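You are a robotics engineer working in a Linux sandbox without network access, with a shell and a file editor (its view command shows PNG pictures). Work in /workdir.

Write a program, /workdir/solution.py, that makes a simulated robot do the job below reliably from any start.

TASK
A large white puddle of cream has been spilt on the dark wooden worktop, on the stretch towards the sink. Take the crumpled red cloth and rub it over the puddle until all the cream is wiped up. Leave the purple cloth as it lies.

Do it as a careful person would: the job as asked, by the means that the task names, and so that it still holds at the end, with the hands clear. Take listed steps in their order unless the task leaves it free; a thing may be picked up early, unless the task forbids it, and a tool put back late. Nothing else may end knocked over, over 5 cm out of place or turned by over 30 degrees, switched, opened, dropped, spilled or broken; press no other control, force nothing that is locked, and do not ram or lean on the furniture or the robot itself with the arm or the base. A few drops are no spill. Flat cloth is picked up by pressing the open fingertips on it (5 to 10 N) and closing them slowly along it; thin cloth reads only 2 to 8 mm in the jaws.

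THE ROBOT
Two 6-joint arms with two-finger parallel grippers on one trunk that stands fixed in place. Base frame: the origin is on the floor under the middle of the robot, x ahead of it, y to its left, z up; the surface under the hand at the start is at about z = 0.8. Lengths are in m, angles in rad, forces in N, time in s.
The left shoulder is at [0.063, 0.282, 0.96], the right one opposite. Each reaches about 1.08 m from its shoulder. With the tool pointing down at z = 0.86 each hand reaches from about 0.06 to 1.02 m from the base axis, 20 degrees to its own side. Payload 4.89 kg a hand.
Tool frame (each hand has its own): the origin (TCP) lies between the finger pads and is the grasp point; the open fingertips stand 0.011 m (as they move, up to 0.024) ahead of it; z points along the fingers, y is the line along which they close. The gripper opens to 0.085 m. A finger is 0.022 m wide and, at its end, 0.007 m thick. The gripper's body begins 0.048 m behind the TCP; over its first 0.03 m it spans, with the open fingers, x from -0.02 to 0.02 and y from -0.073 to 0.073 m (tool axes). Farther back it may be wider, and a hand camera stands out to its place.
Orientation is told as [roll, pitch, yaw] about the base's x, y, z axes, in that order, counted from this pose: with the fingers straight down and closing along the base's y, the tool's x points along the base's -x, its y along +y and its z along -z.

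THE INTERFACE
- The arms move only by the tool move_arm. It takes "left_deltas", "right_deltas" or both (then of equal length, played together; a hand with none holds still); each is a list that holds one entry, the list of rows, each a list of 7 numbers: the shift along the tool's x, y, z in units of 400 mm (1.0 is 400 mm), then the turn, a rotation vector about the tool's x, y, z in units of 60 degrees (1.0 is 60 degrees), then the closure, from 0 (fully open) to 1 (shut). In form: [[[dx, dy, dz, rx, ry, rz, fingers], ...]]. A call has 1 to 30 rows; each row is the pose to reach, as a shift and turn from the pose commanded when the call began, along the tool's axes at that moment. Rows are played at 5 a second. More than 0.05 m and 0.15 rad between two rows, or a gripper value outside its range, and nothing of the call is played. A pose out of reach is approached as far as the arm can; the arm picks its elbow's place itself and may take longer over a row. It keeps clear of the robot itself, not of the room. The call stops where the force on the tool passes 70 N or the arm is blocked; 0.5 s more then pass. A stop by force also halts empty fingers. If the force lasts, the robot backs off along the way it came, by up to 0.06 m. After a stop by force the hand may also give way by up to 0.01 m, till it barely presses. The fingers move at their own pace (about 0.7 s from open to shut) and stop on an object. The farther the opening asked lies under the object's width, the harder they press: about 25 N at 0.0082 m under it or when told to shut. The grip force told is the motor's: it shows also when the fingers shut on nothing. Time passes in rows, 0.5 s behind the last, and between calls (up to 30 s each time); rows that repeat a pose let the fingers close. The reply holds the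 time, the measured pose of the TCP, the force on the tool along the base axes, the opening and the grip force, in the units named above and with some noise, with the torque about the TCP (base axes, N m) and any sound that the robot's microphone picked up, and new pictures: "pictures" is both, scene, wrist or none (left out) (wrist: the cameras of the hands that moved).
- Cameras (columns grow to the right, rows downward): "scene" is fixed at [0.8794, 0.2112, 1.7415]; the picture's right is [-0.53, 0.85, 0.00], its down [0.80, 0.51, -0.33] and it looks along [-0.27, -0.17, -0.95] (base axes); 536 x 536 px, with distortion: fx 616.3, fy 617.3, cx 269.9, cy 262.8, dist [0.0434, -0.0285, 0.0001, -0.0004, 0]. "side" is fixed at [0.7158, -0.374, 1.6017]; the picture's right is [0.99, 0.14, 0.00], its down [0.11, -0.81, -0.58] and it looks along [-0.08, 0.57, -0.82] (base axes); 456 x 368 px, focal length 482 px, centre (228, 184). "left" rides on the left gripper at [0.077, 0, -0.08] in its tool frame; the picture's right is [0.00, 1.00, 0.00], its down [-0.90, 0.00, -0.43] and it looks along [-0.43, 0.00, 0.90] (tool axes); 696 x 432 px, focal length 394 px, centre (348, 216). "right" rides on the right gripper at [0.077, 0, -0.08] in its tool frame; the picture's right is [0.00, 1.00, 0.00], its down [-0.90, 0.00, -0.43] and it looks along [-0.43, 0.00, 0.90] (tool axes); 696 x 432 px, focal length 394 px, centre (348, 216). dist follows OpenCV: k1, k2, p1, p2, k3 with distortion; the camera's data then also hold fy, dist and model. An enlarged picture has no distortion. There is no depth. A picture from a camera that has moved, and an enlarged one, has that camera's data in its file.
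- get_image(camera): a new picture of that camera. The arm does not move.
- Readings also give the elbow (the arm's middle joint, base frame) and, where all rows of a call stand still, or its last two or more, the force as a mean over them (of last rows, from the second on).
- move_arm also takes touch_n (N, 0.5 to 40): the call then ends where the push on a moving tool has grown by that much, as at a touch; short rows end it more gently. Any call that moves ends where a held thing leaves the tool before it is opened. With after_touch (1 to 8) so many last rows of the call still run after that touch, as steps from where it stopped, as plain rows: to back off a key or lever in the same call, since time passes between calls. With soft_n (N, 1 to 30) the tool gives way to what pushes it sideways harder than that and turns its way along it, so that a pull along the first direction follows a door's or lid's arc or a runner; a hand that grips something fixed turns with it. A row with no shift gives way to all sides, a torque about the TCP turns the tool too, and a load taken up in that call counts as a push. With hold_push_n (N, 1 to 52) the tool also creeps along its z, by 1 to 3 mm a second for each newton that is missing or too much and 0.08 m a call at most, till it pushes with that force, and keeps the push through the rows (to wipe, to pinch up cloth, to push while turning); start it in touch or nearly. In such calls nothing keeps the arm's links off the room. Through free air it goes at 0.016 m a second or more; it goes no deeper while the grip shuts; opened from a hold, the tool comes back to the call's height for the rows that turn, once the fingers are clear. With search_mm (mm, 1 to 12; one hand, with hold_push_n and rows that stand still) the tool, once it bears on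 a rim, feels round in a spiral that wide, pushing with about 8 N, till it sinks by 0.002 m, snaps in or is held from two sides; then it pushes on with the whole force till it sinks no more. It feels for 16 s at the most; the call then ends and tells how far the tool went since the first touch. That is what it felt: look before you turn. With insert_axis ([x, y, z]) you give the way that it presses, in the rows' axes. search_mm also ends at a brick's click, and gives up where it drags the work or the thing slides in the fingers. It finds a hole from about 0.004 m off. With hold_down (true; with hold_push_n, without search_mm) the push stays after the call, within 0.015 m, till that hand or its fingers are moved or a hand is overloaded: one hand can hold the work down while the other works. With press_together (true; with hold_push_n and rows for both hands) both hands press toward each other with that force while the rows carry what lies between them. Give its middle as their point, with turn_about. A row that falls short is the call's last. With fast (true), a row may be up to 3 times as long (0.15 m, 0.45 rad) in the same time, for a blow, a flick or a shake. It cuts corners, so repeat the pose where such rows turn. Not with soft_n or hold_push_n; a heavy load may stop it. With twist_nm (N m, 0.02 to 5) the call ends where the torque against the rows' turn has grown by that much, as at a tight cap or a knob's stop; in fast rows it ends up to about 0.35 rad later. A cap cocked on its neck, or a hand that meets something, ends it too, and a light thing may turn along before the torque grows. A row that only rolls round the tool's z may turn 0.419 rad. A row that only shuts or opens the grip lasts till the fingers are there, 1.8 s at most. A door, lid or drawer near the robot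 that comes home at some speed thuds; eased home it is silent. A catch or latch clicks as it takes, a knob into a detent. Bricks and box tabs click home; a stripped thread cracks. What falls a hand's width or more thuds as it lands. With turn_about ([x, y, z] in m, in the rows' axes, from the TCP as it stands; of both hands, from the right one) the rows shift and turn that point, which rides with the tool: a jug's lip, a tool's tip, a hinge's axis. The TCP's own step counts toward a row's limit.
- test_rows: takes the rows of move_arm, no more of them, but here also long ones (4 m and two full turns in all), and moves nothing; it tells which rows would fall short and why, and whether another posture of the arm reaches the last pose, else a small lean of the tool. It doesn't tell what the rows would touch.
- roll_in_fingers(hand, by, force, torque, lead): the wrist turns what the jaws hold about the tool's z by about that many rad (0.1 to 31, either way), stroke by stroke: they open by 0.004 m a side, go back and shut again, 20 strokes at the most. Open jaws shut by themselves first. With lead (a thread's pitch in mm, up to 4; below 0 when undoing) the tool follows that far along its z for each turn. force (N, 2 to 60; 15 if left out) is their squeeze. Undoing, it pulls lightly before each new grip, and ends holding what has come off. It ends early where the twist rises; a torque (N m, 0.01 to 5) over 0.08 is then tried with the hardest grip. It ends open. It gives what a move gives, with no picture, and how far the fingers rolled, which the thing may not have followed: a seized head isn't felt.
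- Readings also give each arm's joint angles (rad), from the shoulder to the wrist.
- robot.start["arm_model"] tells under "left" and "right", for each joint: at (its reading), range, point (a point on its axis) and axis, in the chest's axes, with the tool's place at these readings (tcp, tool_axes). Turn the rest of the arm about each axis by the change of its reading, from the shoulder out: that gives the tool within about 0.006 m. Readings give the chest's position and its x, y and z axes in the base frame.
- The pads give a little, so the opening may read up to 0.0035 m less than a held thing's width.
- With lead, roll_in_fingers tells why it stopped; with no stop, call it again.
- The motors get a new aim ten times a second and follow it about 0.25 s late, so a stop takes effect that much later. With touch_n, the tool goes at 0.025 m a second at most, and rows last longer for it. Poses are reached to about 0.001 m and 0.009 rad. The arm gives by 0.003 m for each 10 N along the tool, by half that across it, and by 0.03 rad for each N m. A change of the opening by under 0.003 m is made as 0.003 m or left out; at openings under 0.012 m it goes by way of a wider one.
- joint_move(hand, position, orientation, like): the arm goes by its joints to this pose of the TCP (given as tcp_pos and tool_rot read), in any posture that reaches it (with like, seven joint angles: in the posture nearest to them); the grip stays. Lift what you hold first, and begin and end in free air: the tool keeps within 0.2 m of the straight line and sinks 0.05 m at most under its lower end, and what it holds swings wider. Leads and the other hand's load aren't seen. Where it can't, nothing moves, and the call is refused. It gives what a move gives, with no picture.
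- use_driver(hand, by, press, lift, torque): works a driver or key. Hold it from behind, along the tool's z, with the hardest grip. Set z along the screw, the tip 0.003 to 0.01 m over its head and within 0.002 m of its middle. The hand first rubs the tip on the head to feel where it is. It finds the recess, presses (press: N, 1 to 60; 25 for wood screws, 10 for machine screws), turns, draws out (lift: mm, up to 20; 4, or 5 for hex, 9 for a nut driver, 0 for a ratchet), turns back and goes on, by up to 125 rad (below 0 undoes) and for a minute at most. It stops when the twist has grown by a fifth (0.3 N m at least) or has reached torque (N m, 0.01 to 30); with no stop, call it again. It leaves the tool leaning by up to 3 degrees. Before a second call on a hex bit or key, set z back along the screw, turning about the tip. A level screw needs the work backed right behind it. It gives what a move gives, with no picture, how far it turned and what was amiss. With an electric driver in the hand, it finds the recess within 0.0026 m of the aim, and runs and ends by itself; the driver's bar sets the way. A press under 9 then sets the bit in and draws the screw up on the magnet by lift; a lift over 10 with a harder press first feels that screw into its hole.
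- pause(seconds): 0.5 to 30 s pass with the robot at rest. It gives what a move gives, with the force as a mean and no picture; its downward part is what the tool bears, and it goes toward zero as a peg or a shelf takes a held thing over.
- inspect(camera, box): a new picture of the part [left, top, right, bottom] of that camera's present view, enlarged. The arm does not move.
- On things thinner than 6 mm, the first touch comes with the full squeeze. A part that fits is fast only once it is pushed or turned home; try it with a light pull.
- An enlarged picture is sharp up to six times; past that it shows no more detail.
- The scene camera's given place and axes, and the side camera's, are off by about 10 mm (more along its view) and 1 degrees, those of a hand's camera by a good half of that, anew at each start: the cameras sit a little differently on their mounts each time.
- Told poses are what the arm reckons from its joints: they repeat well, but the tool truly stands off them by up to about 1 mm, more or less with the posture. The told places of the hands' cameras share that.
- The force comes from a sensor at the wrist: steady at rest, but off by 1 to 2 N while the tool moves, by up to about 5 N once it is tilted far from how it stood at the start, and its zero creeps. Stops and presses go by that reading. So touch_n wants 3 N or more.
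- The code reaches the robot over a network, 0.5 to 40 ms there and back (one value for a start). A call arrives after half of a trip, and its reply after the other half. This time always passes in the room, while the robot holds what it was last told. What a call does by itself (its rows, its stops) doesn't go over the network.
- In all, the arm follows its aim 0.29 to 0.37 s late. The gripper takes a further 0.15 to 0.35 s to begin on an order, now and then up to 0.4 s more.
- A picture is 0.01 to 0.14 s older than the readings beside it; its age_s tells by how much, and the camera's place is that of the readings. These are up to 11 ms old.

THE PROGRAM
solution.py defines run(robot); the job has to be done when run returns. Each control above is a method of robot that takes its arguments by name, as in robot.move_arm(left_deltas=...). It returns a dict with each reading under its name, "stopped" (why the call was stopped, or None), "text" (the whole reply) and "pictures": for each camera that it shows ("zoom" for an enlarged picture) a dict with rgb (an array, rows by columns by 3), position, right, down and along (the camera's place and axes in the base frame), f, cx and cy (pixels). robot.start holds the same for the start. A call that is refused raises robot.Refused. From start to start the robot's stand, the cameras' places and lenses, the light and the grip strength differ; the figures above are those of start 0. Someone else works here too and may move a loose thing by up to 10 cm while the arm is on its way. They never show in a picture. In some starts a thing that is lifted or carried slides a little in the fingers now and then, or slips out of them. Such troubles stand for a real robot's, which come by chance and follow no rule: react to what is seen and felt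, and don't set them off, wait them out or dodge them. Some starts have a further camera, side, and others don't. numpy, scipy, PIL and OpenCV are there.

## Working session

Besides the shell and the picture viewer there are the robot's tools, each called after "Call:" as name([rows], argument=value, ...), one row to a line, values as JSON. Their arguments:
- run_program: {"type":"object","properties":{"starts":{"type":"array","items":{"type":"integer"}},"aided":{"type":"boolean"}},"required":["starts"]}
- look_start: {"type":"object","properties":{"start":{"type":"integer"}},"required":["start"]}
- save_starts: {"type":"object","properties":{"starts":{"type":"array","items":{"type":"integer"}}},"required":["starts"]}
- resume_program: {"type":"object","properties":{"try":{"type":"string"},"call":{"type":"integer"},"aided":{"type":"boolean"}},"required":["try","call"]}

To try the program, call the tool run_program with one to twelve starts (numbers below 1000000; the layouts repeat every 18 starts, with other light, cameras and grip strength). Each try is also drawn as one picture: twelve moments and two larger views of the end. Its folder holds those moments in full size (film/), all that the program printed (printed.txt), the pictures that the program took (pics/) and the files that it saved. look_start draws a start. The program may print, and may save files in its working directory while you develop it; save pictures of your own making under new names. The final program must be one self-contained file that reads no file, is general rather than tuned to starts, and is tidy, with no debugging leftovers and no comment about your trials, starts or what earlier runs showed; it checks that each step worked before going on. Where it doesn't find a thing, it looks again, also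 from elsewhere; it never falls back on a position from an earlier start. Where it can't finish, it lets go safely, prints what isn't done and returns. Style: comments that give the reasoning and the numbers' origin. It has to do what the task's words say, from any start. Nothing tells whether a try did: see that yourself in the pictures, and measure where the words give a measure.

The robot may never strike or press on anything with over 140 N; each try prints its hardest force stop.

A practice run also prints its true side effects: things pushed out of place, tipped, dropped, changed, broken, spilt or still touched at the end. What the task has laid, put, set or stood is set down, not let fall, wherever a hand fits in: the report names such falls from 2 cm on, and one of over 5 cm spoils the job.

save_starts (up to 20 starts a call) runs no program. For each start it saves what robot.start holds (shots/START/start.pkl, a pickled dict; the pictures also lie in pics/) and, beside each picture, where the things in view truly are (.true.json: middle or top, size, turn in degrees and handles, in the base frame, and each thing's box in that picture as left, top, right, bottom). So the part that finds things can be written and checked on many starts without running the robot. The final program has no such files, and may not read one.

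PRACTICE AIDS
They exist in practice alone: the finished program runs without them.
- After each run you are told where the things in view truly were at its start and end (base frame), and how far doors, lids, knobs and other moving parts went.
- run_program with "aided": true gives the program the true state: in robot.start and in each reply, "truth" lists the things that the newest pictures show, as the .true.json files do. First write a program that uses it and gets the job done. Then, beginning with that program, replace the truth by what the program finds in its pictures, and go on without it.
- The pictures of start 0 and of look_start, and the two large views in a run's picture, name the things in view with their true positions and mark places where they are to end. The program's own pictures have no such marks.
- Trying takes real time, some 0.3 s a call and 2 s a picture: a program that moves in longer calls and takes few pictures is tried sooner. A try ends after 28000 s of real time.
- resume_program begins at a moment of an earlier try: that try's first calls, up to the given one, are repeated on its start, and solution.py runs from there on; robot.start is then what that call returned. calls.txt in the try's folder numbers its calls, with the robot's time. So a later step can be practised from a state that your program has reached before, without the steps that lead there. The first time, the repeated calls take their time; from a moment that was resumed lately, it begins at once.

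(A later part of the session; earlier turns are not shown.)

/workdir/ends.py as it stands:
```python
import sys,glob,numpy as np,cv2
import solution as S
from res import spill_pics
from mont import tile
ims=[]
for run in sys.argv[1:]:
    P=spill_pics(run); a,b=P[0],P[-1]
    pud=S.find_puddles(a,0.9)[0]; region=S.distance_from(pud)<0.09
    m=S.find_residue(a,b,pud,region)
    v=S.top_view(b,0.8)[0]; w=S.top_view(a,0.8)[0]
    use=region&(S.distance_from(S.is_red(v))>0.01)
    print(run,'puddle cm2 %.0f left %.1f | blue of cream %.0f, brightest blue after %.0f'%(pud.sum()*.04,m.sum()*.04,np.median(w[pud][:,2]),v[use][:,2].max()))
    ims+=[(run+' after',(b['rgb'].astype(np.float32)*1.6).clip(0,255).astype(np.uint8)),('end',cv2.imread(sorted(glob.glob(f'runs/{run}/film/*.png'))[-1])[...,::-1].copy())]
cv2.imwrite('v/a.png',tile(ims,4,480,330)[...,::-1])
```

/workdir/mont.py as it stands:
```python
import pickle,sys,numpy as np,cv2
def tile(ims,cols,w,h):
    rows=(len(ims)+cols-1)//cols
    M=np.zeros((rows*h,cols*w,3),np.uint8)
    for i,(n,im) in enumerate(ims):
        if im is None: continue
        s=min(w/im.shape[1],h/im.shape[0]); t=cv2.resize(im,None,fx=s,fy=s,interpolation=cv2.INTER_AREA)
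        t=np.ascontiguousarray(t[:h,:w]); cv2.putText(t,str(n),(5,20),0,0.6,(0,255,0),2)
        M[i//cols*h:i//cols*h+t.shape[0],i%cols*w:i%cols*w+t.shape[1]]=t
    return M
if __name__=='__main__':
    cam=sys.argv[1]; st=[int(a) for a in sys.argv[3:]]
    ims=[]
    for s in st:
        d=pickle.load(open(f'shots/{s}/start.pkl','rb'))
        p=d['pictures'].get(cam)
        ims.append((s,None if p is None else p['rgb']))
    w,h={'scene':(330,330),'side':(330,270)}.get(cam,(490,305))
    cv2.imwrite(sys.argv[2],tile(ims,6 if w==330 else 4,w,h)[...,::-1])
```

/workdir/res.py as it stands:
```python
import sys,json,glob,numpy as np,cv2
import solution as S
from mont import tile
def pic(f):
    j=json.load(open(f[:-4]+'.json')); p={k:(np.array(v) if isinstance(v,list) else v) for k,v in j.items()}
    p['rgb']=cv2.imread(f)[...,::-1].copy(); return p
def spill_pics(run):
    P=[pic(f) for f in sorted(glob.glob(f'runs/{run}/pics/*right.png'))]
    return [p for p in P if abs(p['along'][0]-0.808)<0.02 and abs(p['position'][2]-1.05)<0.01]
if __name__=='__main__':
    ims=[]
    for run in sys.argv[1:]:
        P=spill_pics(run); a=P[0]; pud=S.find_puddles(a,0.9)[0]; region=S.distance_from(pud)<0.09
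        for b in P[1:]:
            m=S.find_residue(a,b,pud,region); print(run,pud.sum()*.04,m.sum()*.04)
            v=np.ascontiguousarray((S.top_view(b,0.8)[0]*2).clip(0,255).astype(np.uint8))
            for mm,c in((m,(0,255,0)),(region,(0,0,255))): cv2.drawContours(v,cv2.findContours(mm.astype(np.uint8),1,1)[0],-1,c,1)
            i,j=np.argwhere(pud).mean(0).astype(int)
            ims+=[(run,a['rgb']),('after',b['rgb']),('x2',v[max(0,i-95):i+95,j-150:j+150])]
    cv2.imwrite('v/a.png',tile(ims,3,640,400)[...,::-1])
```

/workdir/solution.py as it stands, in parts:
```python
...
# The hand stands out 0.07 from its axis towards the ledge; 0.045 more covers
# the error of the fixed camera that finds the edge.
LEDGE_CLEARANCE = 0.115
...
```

View /workdir/v/b.png

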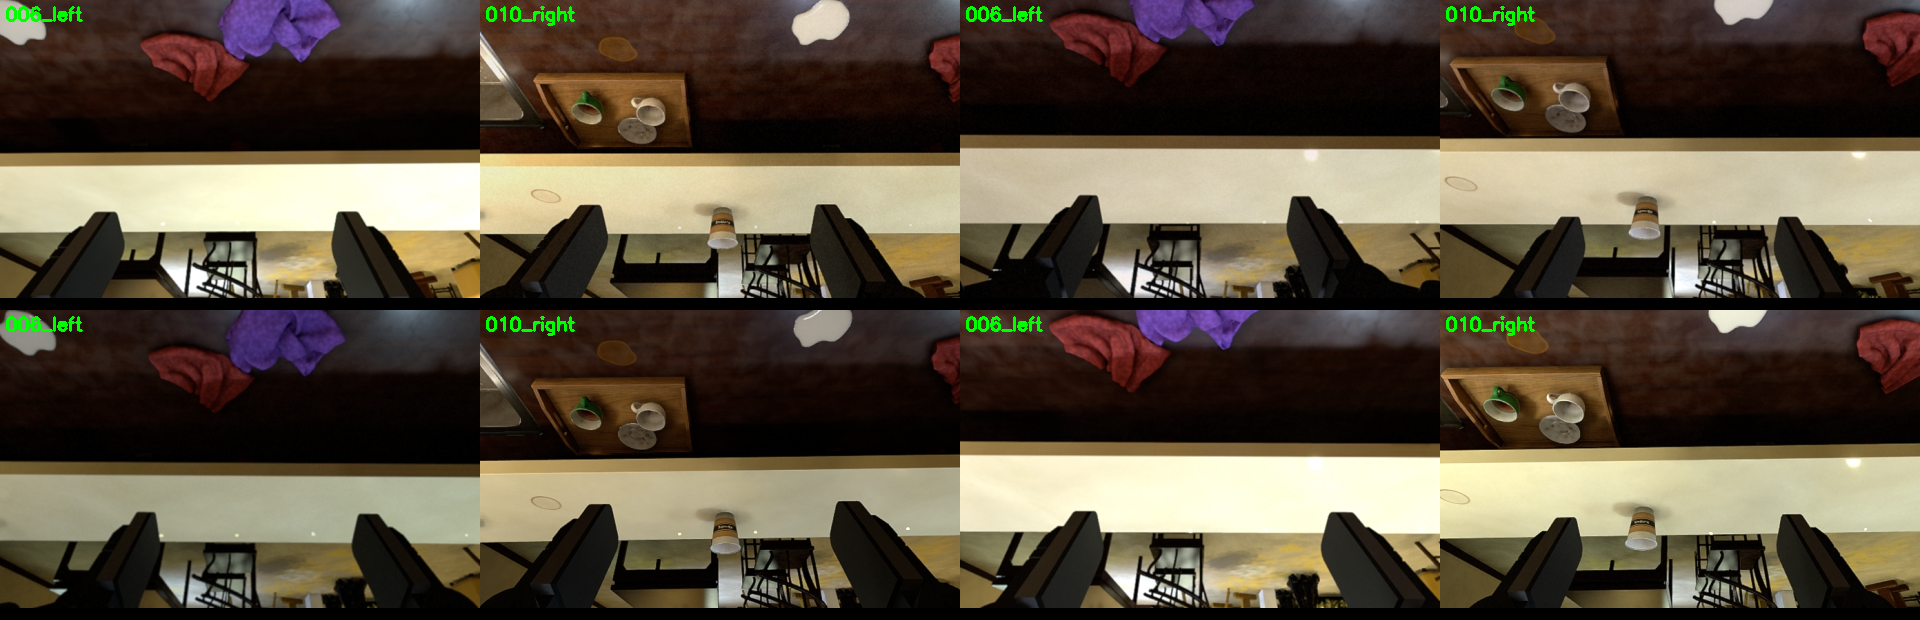

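```bash
cd /workdir && sed -i 's/# the error of the fixed camera that finds the edge\./# the error of the camera that finds the edge./' sol_v5.py && cp sol_v5.py solution.py && python3 -c "import solution" && diff sol_v4.py solution.py; tail -12 solution.py
```

```text
35c35
< # the error of the fixed camera that finds the edge.
---
> # the error of the camera that finds the edge.
393a394,403
>     def overviews(self):
>         """Pictures that look down on the bar top: from the fixed cameras, then from each
>         hand, raised and leaned so that the edge falls near the middle of its picture."""
>         yield from self.fixed_pictures()
>         for hand in self.hands:
>             hand.move([PARK[0], PARK[1] * hand.side, LEDGE_TOP_Z + 0.3], 0.45)
>             picture = hand.picture()
>             hand.park()
>             yield picture
> 
413c423
<         edges = (find_ledge(picture) for picture in self.fixed_pictures())
---
>         edges = (find_ledge(picture) for picture in self.overviews())
                print(f"Trying again: {setback}.")
                self.let_go()


def run(robot):
    job = Job(robot)
    try:
        job.work()
        print("Done: the cream is wiped up and the red cloth lies on the worktop.")
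    except (GiveUp, robot.Refused) as reason:
        job.let_go()
        print(f"Not done, cream may be left on the worktop: {reason}.")
```

Call:
run_program(starts=[61200,61201,61202,61203,61204,61205,61206,61207,61208,61209,61210,61211])

```text
start 61200: the program ran to its end; ended at 133 s after 71 calls; force stops 0; side effects: none; picture: runs/025_start61200/film.png
truly, at the start (base frame, m): red cleaning cloth middle [0.844, 0.259, 0.814], its own corners [[0.946, 0.286, 0.802], [0.865, 0.197, 0.805], [0.855, 0.196, 0.802], [0.941, 0.276, 0.802]], 29% lying open; purple cleaning cloth middle [0.743, 0.435, 0.815], its own corners [[0.83, 0.519, 0.81], [0.825, 0.367, 0.811], [0.824, 0.358, 0.802], [0.83, 0.518, 0.802]], 28% lying open
truly, at the end (base frame, m): red cleaning cloth middle [0.693, 0.107, 0.825], its own corners [[0.716, 0.15, 0.802], [0.691, 0.08, 0.807], [0.697, 0.073, 0.802], [0.726, 0.12, 0.802]], 15% lying open; purple cleaning cloth middle [0.743, 0.435, 0.815], its own corners [[0.83, 0.519, 0.81], [0.829, 0.352, 0.803], [0.827, 0.343, 0.802], [0.83, 0.518, 0.802]], 28% lying open
The left hand holds the cloth, 14 mm thick.
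The right hand holds the cloth, 14 mm thick.
Cream left to be seen: 0.0 cm2.
Done: the cream is wiped up and the red cloth lies on the worktop.

start 61201: the program ran to its end; ended at 131 s after 72 calls; force stops 0; side effects: none; picture: runs/025_start61201/film.png
truly, at the start (base frame, m): red cleaning cloth middle [0.794, 0.159, 0.814], its own corners [[0.896, 0.186, 0.802], [0.815, 0.097, 0.805], [0.805, 0.096, 0.802], [0.891, 0.176, 0.802]], 29% lying open; purple cleaning cloth middle [0.693, 0.335, 0.815], its own corners [[0.78, 0.419, 0.81], [0.775, 0.267, 0.811], [0.773, 0.258, 0.802], [0.78, 0.418, 0.802]], 28% lying open; used white teacup middle [0.9, -0.65, 0.836], turned -130.0 degrees
truly, at the end (base frame, m): red cleaning cloth middle [0.65, 0.011, 0.822], its own corners [[0.663, 0.059, 0.802], [0.687, -0.035, 0.802], [0.651, 0.002, 0.818], [0.685, 0.014, 0.802]], 17% lying open; purple cleaning cloth middle [0.693, 0.335, 0.815], its own corners [[0.78, 0.419, 0.81], [0.779, 0.249, 0.802], [0.777, 0.242, 0.802], [0.78, 0.418, 0.802]], 28% lying open
The left hand holds the cloth, 13 mm thick.
The right hand holds the cloth, 14 mm thick.
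Cream left to be seen: 0.0 cm2.
Done: the cream is wiped up and the red cloth lies on the worktop.

start 61202: the program ran to its end; ended at 130 s after 70 calls; force stops 0; side effects: none; picture: runs/025_start61202/film.png
truly, at the start (base frame, m): red cleaning cloth middle [0.844, 0.209, 0.814], its own corners [[0.946, 0.236, 0.802], [0.865, 0.147, 0.805], [0.855, 0.146, 0.802], [0.941, 0.226, 0.802]], 29% lying open; purple cleaning cloth middle [0.743, 0.385, 0.815], its own corners [[0.83, 0.469, 0.81], [0.825, 0.317, 0.811], [0.824, 0.308, 0.802], [0.83, 0.468, 0.802]], 28% lying open
truly, at the end (base frame, m): red cleaning cloth middle [0.703, 0.076, 0.827], its own corners [[0.699, 0.139, 0.802], [0.733, 0.047, 0.802], [0.697, 0.08, 0.802], [0.703, 0.126, 0.802]], 16% lying open; purple cleaning cloth middle [0.743, 0.385, 0.815], its own corners [[0.83, 0.469, 0.81], [0.829, 0.302, 0.803], [0.827, 0.293, 0.802], [0.83, 0.468, 0.802]], 28% lying open
The left hand holds the cloth, 11 mm thick.
The right hand holds the cloth, 13 mm thick.
Cream left to be seen: 0.0 cm2.
Done: the cream is wiped up and the red cloth lies on the worktop.

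start 61203: the program ran to its end; ended at 131 s after 74 calls; force stops 0; side effects: none; picture: runs/025_start61203/film.png
truly, at the start (base frame, m): red cleaning cloth middle [0.844, 0.259, 0.814], its own corners [[0.946, 0.286, 0.802], [0.865, 0.197, 0.805], [0.855, 0.196, 0.802], [0.941, 0.276, 0.802]], 29% lying open; purple cleaning cloth middle [0.743, 0.435, 0.815], its own corners [[0.83, 0.519, 0.81], [0.825, 0.367, 0.811], [0.824, 0.358, 0.802], [0.83, 0.518, 0.802]], 28% lying open; used paper cup middle [1.1, -0.35, 1.116], turned -90.0 degrees; used white teacup middle [0.95, -0.55, 0.836], turned -130.0 degrees
truly, at the end (base frame, m): red cleaning cloth middle [0.7, 0.112, 0.826], its own corners [[0.743, 0.142, 0.802], [0.68, 0.073, 0.805], [0.704, 0.11, 0.802], [0.743, 0.111, 0.803]], 15% lying open; purple cleaning cloth middle [0.743, 0.435, 0.815], its own corners [[0.83, 0.519, 0.81], [0.828, 0.349, 0.802], [0.827, 0.342, 0.802], [0.83, 0.518, 0.802]], 28% lying open
The left hand holds the cloth, 10 mm thick.
The right hand holds the cloth, 16 mm thick.
Cream left to be seen: 0.0 cm2.
Done: the cream is wiped up and the red cloth lies on the worktop.

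start 61204: the program ran to its end; ended at 131 s after 70 calls; force stops 0; side effects: none; picture: runs/025_start61204/film.png
truly, at the start (base frame, m): red cleaning cloth middle [0.794, 0.159, 0.814], its own corners [[0.896, 0.186, 0.802], [0.815, 0.097, 0.805], [0.805, 0.096, 0.802], [0.891, 0.176, 0.802]], 29% lying open; purple cleaning cloth middle [0.693, 0.335, 0.815], its own corners [[0.78, 0.419, 0.81], [0.775, 0.267, 0.811], [0.773, 0.258, 0.802], [0.78, 0.418, 0.802]], 28% lying open
truly, at the end (base frame, m): red cleaning cloth middle [0.652, 0.001, 0.827], its own corners [[0.677, 0.047, 0.802], [0.688, -0.02, 0.802], [0.633, -0.008, 0.802], [0.685, 0.026, 0.802]], 15% lying open; purple cleaning cloth middle [0.693, 0.335, 0.815], its own corners [[0.78, 0.419, 0.81], [0.779, 0.252, 0.803], [0.777, 0.245, 0.802], [0.78, 0.418, 0.802]], 28% lying open
The left hand holds the cloth, 14 mm thick.
The right hand holds the cloth, 17 mm thick.
Cream left to be seen: 0.0 cm2.
Done: the cream is wiped up and the red cloth lies on the worktop.

start 61205: the program ran to its end; ended at 137 s after 71 calls; force stops 0; side effects: none; picture: runs/025_start61205/film.png
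truly, at the start (base frame, m): red cleaning cloth middle [0.844, 0.209, 0.814], its own corners [[0.946, 0.236, 0.802], [0.865, 0.147, 0.805], [0.855, 0.146, 0.802], [0.941, 0.226, 0.802]], 29% lying open; purple cleaning cloth middle [0.743, 0.385, 0.815], its own corners [[0.83, 0.469, 0.81], [0.825, 0.317, 0.811], [0.824, 0.308, 0.802], [0.83, 0.468, 0.802]], 28% lying open
truly, at the end (base frame, m): red cleaning cloth middle [0.703, 0.066, 0.827], its own corners [[0.752, 0.104, 0.802], [0.731, 0.027, 0.802], [0.738, 0.035, 0.802], [0.748, 0.081, 0.802]], 14% lying open; purple cleaning cloth middle [0.743, 0.385, 0.815], its own corners [[0.83, 0.469, 0.81], [0.825, 0.317, 0.811], [0.824, 0.308, 0.802], [0.83, 0.468, 0.802]], 28% lying open
The left hand holds the cloth, 13 mm thick.
The right hand holds the cloth, 17 mm thick.
Cream left to be seen: 0.0 cm2.
Done: the cream is wiped up and the red cloth lies on the worktop.

start 61206: the program ran to its end; ended at 136 s after 74 calls; force stops 0; side effects: none; picture: runs/025_start61206/film.png
truly, at the start (base frame, m): red cleaning cloth middle [0.844, 0.259, 0.814], its own corners [[0.946, 0.286, 0.802], [0.865, 0.197, 0.805], [0.855, 0.196, 0.802], [0.941, 0.276, 0.802]], 29% lying open; purple cleaning cloth middle [0.743, 0.435, 0.815], its own corners [[0.83, 0.519, 0.81], [0.825, 0.367, 0.811], [0.824, 0.358, 0.802], [0.83, 0.518, 0.802]], 28% lying open
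truly, at the end (base frame, m): red cleaning cloth middle [0.694, 0.118, 0.824], its own corners [[0.732, 0.19, 0.802], [0.716, 0.06, 0.802], [0.705, 0.121, 0.802], [0.754, 0.153, 0.802]], 16% lying open; purple cleaning cloth middle [0.743, 0.435, 0.815], its own corners [[0.83, 0.519, 0.81], [0.829, 0.352, 0.803], [0.827, 0.346, 0.802], [0.83, 0.518, 0.802]], 28% lying open
The left hand holds the cloth, 12 mm thick.
The right hand holds the cloth, 15 mm thick.
Cream left to be seen: 0.0 cm2.
Done: the cream is wiped up and the red cloth lies on the worktop.

start 61207: the program ran to its end; ended at 130 s after 71 calls; force stops 0; side effects: none; picture: runs/025_start61207/film.png
truly, at the start (base frame, m): red cleaning cloth middle [0.794, 0.159, 0.814], its own corners [[0.896, 0.186, 0.802], [0.815, 0.097, 0.805], [0.805, 0.096, 0.802], [0.891, 0.176, 0.802]], 29% lying open; purple cleaning cloth middle [0.693, 0.335, 0.815], its own corners [[0.78, 0.419, 0.81], [0.775, 0.267, 0.811], [0.773, 0.258, 0.802], [0.78, 0.418, 0.802]], 28% lying open
truly, at the end (base frame, m): red cleaning cloth middle [0.657, 0.024, 0.824], its own corners [[0.665, 0.059, 0.802], [0.687, -0.011, 0.804], [0.681, 0.014, 0.802], [0.695, 0.053, 0.801]], 14% lying open; purple cleaning cloth middle [0.693, 0.335, 0.815], its own corners [[0.78, 0.419, 0.81], [0.779, 0.251, 0.802], [0.777, 0.243, 0.802], [0.78, 0.418, 0.802]], 28% lying open
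The left hand holds the cloth, 14 mm thick.
The right hand holds the cloth, 21 mm thick.
Cream left to be seen: 0.0 cm2.
Done: the cream is wiped up and the red cloth lies on the worktop.

start 61208: the program ran to its end; ended at 130 s after 70 calls; force stops 0; side effects: none; picture: runs/025_start61208/film.png
truly, at the start (base frame, m): red cleaning cloth middle [0.844, 0.209, 0.814], its own corners [[0.946, 0.236, 0.802], [0.865, 0.147, 0.805], [0.855, 0.146, 0.802], [0.941, 0.226, 0.802]], 29% lying open; purple cleaning cloth middle [0.743, 0.385, 0.815], its own corners [[0.83, 0.469, 0.81], [0.825, 0.317, 0.811], [0.824, 0.308, 0.802], [0.83, 0.468, 0.802]], 28% lying open
truly, at the end (base frame, m): red cleaning cloth middle [0.697, 0.069, 0.826], its own corners [[0.716, 0.132, 0.802], [0.713, 0.041, 0.802], [0.695, 0.047, 0.802], [0.733, 0.082, 0.802]], 14% lying open; purple cleaning cloth middle [0.743, 0.385, 0.815], its own corners [[0.83, 0.469, 0.81], [0.829, 0.301, 0.803], [0.827, 0.295, 0.802], [0.83, 0.468, 0.802]], 28% lying open
The left hand holds the cloth, 12 mm thick.
The right hand holds the cloth, 12 mm thick.
Cream left to be seen: 0.0 cm2.
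Done: the cream is wiped up and the red cloth lies on the worktop.

start 61209: the program ran to its end; ended at 136 s after 74 calls; force stops 0; side effects: none; picture: runs/025_start61209/film.png
truly, at the start (base frame, m): red cleaning cloth middle [0.844, 0.259, 0.814], its own corners [[0.946, 0.286, 0.802], [0.865, 0.197, 0.805], [0.855, 0.196, 0.802], [0.941, 0.276, 0.802]], 29% lying open; purple cleaning cloth middle [0.743, 0.435, 0.815], its own corners [[0.83, 0.519, 0.81], [0.825, 0.367, 0.811], [0.824, 0.358, 0.802], [0.83, 0.518, 0.802]], 28% lying open
truly, at the end (base frame, m): red cleaning cloth middle [0.703, 0.115, 0.825], its own corners [[0.729, 0.165, 0.802], [0.718, 0.098, 0.805], [0.718, 0.1, 0.802], [0.74, 0.139, 0.802]], 15% lying open; purple cleaning cloth middle [0.743, 0.435, 0.815], its own corners [[0.83, 0.519, 0.81], [0.829, 0.349, 0.802], [0.827, 0.342, 0.802], [0.83, 0.518, 0.802]], 28% lying open
The left hand holds the cloth, 13 mm thick.
The right hand holds the cloth, 14 mm thick.
Cream left to be seen: 0.0 cm2.
Done: the cream is wiped up and the red cloth lies on the worktop.

start 61210: the program ran to its end; ended at 128 s after 69 calls; force stops 0; side effects: none; picture: runs/025_start61210/film.png
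truly, at the start (base frame, m): red cleaning cloth middle [0.794, 0.159, 0.814], its own corners [[0.896, 0.187, 0.802], [0.815, 0.097, 0.805], [0.805, 0.096, 0.802], [0.891, 0.176, 0.802]], 29% lying open; purple cleaning cloth middle [0.693, 0.335, 0.815], its own corners [[0.78, 0.419, 0.81], [0.775, 0.267, 0.811], [0.773, 0.258, 0.802], [0.78, 0.418, 0.802]], 28% lying open
truly, at the end (base frame, m): red cleaning cloth middle [0.738, -0.001, 0.826], its own corners [[0.756, 0.051, 0.802], [0.757, -0.018, 0.802], [0.755, -0.012, 0.802], [0.763, 0.029, 0.801]], 15% lying open; purple cleaning cloth middle [0.693, 0.335, 0.815], its own corners [[0.78, 0.419, 0.81], [0.779, 0.252, 0.802], [0.777, 0.244, 0.802], [0.78, 0.418, 0.802]], 28% lying open
The left hand holds the cloth, 14 mm thick.
The right hand holds the cloth, 19 mm thick.
Cream left to be seen: 0.0 cm2.
Done: the cream is wiped up and the red cloth lies on the worktop.

start 61211: the program ran to its end; ended at 131 s after 70 calls; force stops 0; side effects: none; picture: runs/025_start61211/film.png
truly, at the start (base frame, m): red cleaning cloth middle [0.844, 0.209, 0.814], its own corners [[0.946, 0.236, 0.802], [0.865, 0.147, 0.805], [0.855, 0.146, 0.802], [0.941, 0.226, 0.802]], 29% lying open; purple cleaning cloth middle [0.743, 0.385, 0.815], its own corners [[0.83, 0.469, 0.81], [0.825, 0.317, 0.811], [0.824, 0.308, 0.802], [0.83, 0.468, 0.802]], 28% lying open
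truly, at the end (base frame, m): red cleaning cloth middle [0.698, 0.067, 0.824], its own corners [[0.775, 0.105, 0.805], [0.705, 0.018, 0.802], [0.706, 0.048, 0.822], [0.759, 0.075, 0.802]], 16% lying open; purple cleaning cloth middle [0.743, 0.385, 0.815], its own corners [[0.83, 0.469, 0.81], [0.831, 0.298, 0.803], [0.827, 0.296, 0.802], [0.83, 0.468, 0.802]], 28% lying open
The left hand holds the cloth, 12 mm thick.
The right hand holds the cloth, 14 mm thick.
Cream left to be seen: 0.0 cm2.
Done: the cream is wiped up and the red cloth lies on the worktop.
```

```bash
cd /workdir; python3 ends.py $(ls runs | grep -E '^025')
```

```text
025_start61200 puddle cm2 93 left 0.0 | blue of cream 255, brightest blue after 69
025_start61201 puddle cm2 75 left 42.7 | blue of cream 149, brightest blue after 57
025_start61202 puddle cm2 89 left 0.0 | blue of cream 254, brightest blue after 84
025_start61203 puddle cm2 85 left 0.0 | blue of cream 249, brightest blue after 79
025_start61204 puddle cm2 87 left 0.0 | blue of cream 245, brightest blue after 62
025_start61205 puddle cm2 91 left 0.0 | blue of cream 206, brightest blue after 69
025_start61206 puddle cm2 85 left 0.0 | blue of cream 199, brightest blue after 72
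025_start61207 puddle cm2 91 left 0.0 | blue of cream 231, brightest blue after 64
025_start61208 puddle cm2 87 left 0.0 | blue of cream 203, brightest blue after 45
025_start61209 puddle cm2 87 left 0.0 | blue of cream 230, brightest blue after 65
025_start61210 puddle cm2 79 left 0.0 | blue of cream 179, brightest blue after 35
025_start61211 puddle cm2 90 left 0.0 | blue of cream 254, brightest blue after 59
```

View /workdir/v/a.png

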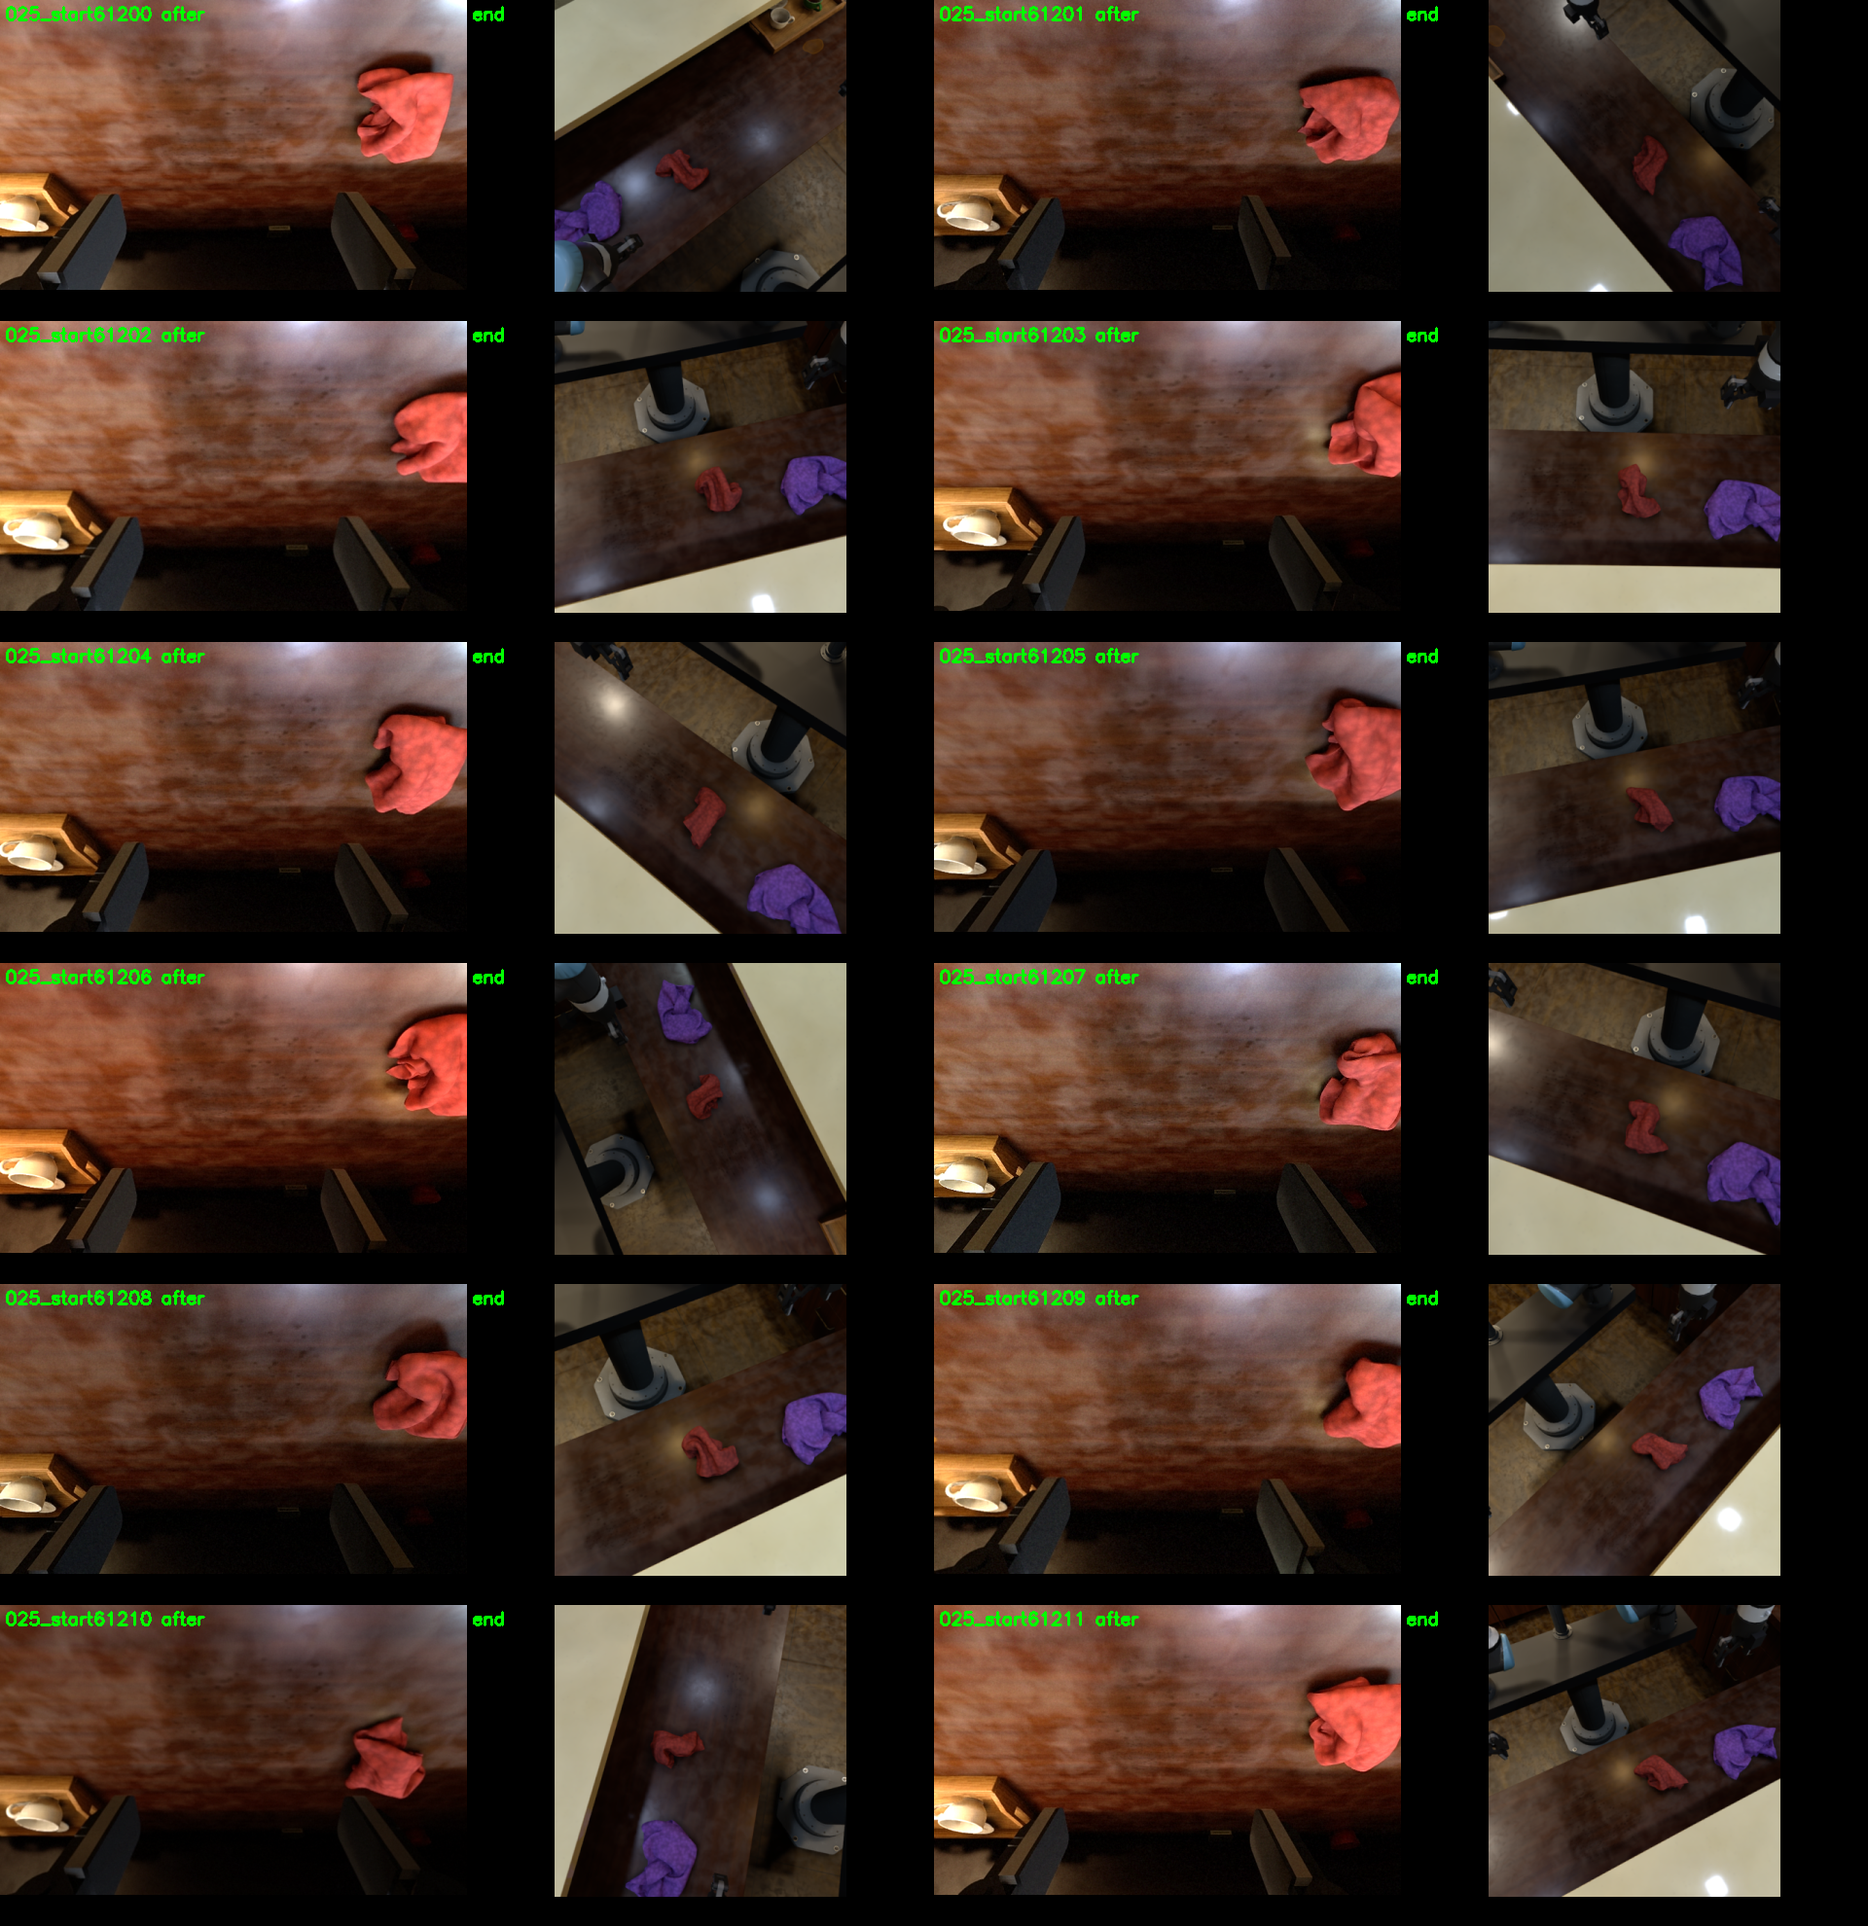

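```bash
cd /workdir; cmp sol_v5.py solution.py && echo same; cat ends.py; cat res.py; ls -d *025* */*025* 2>/dev/null | head -30
```

```text
same
import sys,glob,numpy as np,cv2
import solution as S
from res import spill_pics
from mont import tile
ims=[]
for run in sys.argv[1:]:
    P=spill_pics(run); a,b=P[0],P[-1]
    pud=S.find_puddles(a,0.9)[0]; region=S.distance_from(pud)<0.09
    m=S.find_residue(a,b,pud,region)
    v=S.top_view(b,0.8)[0]; w=S.top_view(a,0.8)[0]
    use=region&(S.distance_from(S.is_red(v))>0.01)
    print(run,'puddle cm2 %.0f left %.1f | blue of cream %.0f, brightest blue after %.0f'%(pud.sum()*.04,m.sum()*.04,np.median(w[pud][:,2]),v[use][:,2].max()))
    ims+=[(run+' after',(b['rgb'].astype(np.float32)*1.6).clip(0,255).astype(np.uint8)),('end',cv2.imread(sorted(glob.glob(f'runs/{run}/film/*.png'))[-1])[...,::-1].copy())]
cv2.imwrite('v/a.png',tile(ims,4,480,330)[...,::-1])
import sys,json,glob,numpy as np,cv2
import solution as S
from mont import tile
def pic(f):
    j=json.load(open(f[:-4]+'.json')); p={k:(np.array(v) if isinstance(v,list) else v) for k,v in j.items()}
    p['rgb']=cv2.imread(f)[...,::-1].copy(); return p
def spill_pics(run):
    P=[pic(f) for f in sorted(glob.glob(f'runs/{run}/pics/*right.png'))]
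    return [p for p in P if abs(p['along'][0]-0.808)<0.02 and abs(p['position'][2]-1.05)<0.01]
if __name__=='__main__':
    ims=[]
    for run in sys.argv[1:]:
        P=spill_pics(run); a=P[0]; pud=S.find_puddles(a,0.9)[0]; region=S.distance_from(pud)<0.09
        for b in P[1:]:
            m=S.find_residue(a,b,pud,region); print(run,pud.sum()*.04,m.sum()*.04)
            v=np.ascontiguousarray((S.top_view(b,0.8)[0]*2).clip(0,255).astype(np.uint8))
            for mm,c in((m,(0,255,0)),(region,(0,0,255))): cv2.drawContours(v,cv2.findContours(mm.astype(np.uint8),1,1)[0],-1,c,1)
            i,j=np.argwhere(pud).mean(0).astype(int)
            ims+=[(run,a['rgb']),('after',b['rgb']),('x2',v[max(0,i-95):i+95,j-150:j+150])]
    cv2.imwrite('v/a.png',tile(ims,3,640,400)[...,::-1])
runs/025_start61200
runs/025_start61201
runs/025_start61202
runs/025_start61203
runs/025_start61204
runs/025_start61205
runs/025_start61206
runs/025_start61207
runs/025_start61208
runs/025_start61209
runs/025_start61210
runs/025_start61211
shots/51025
```

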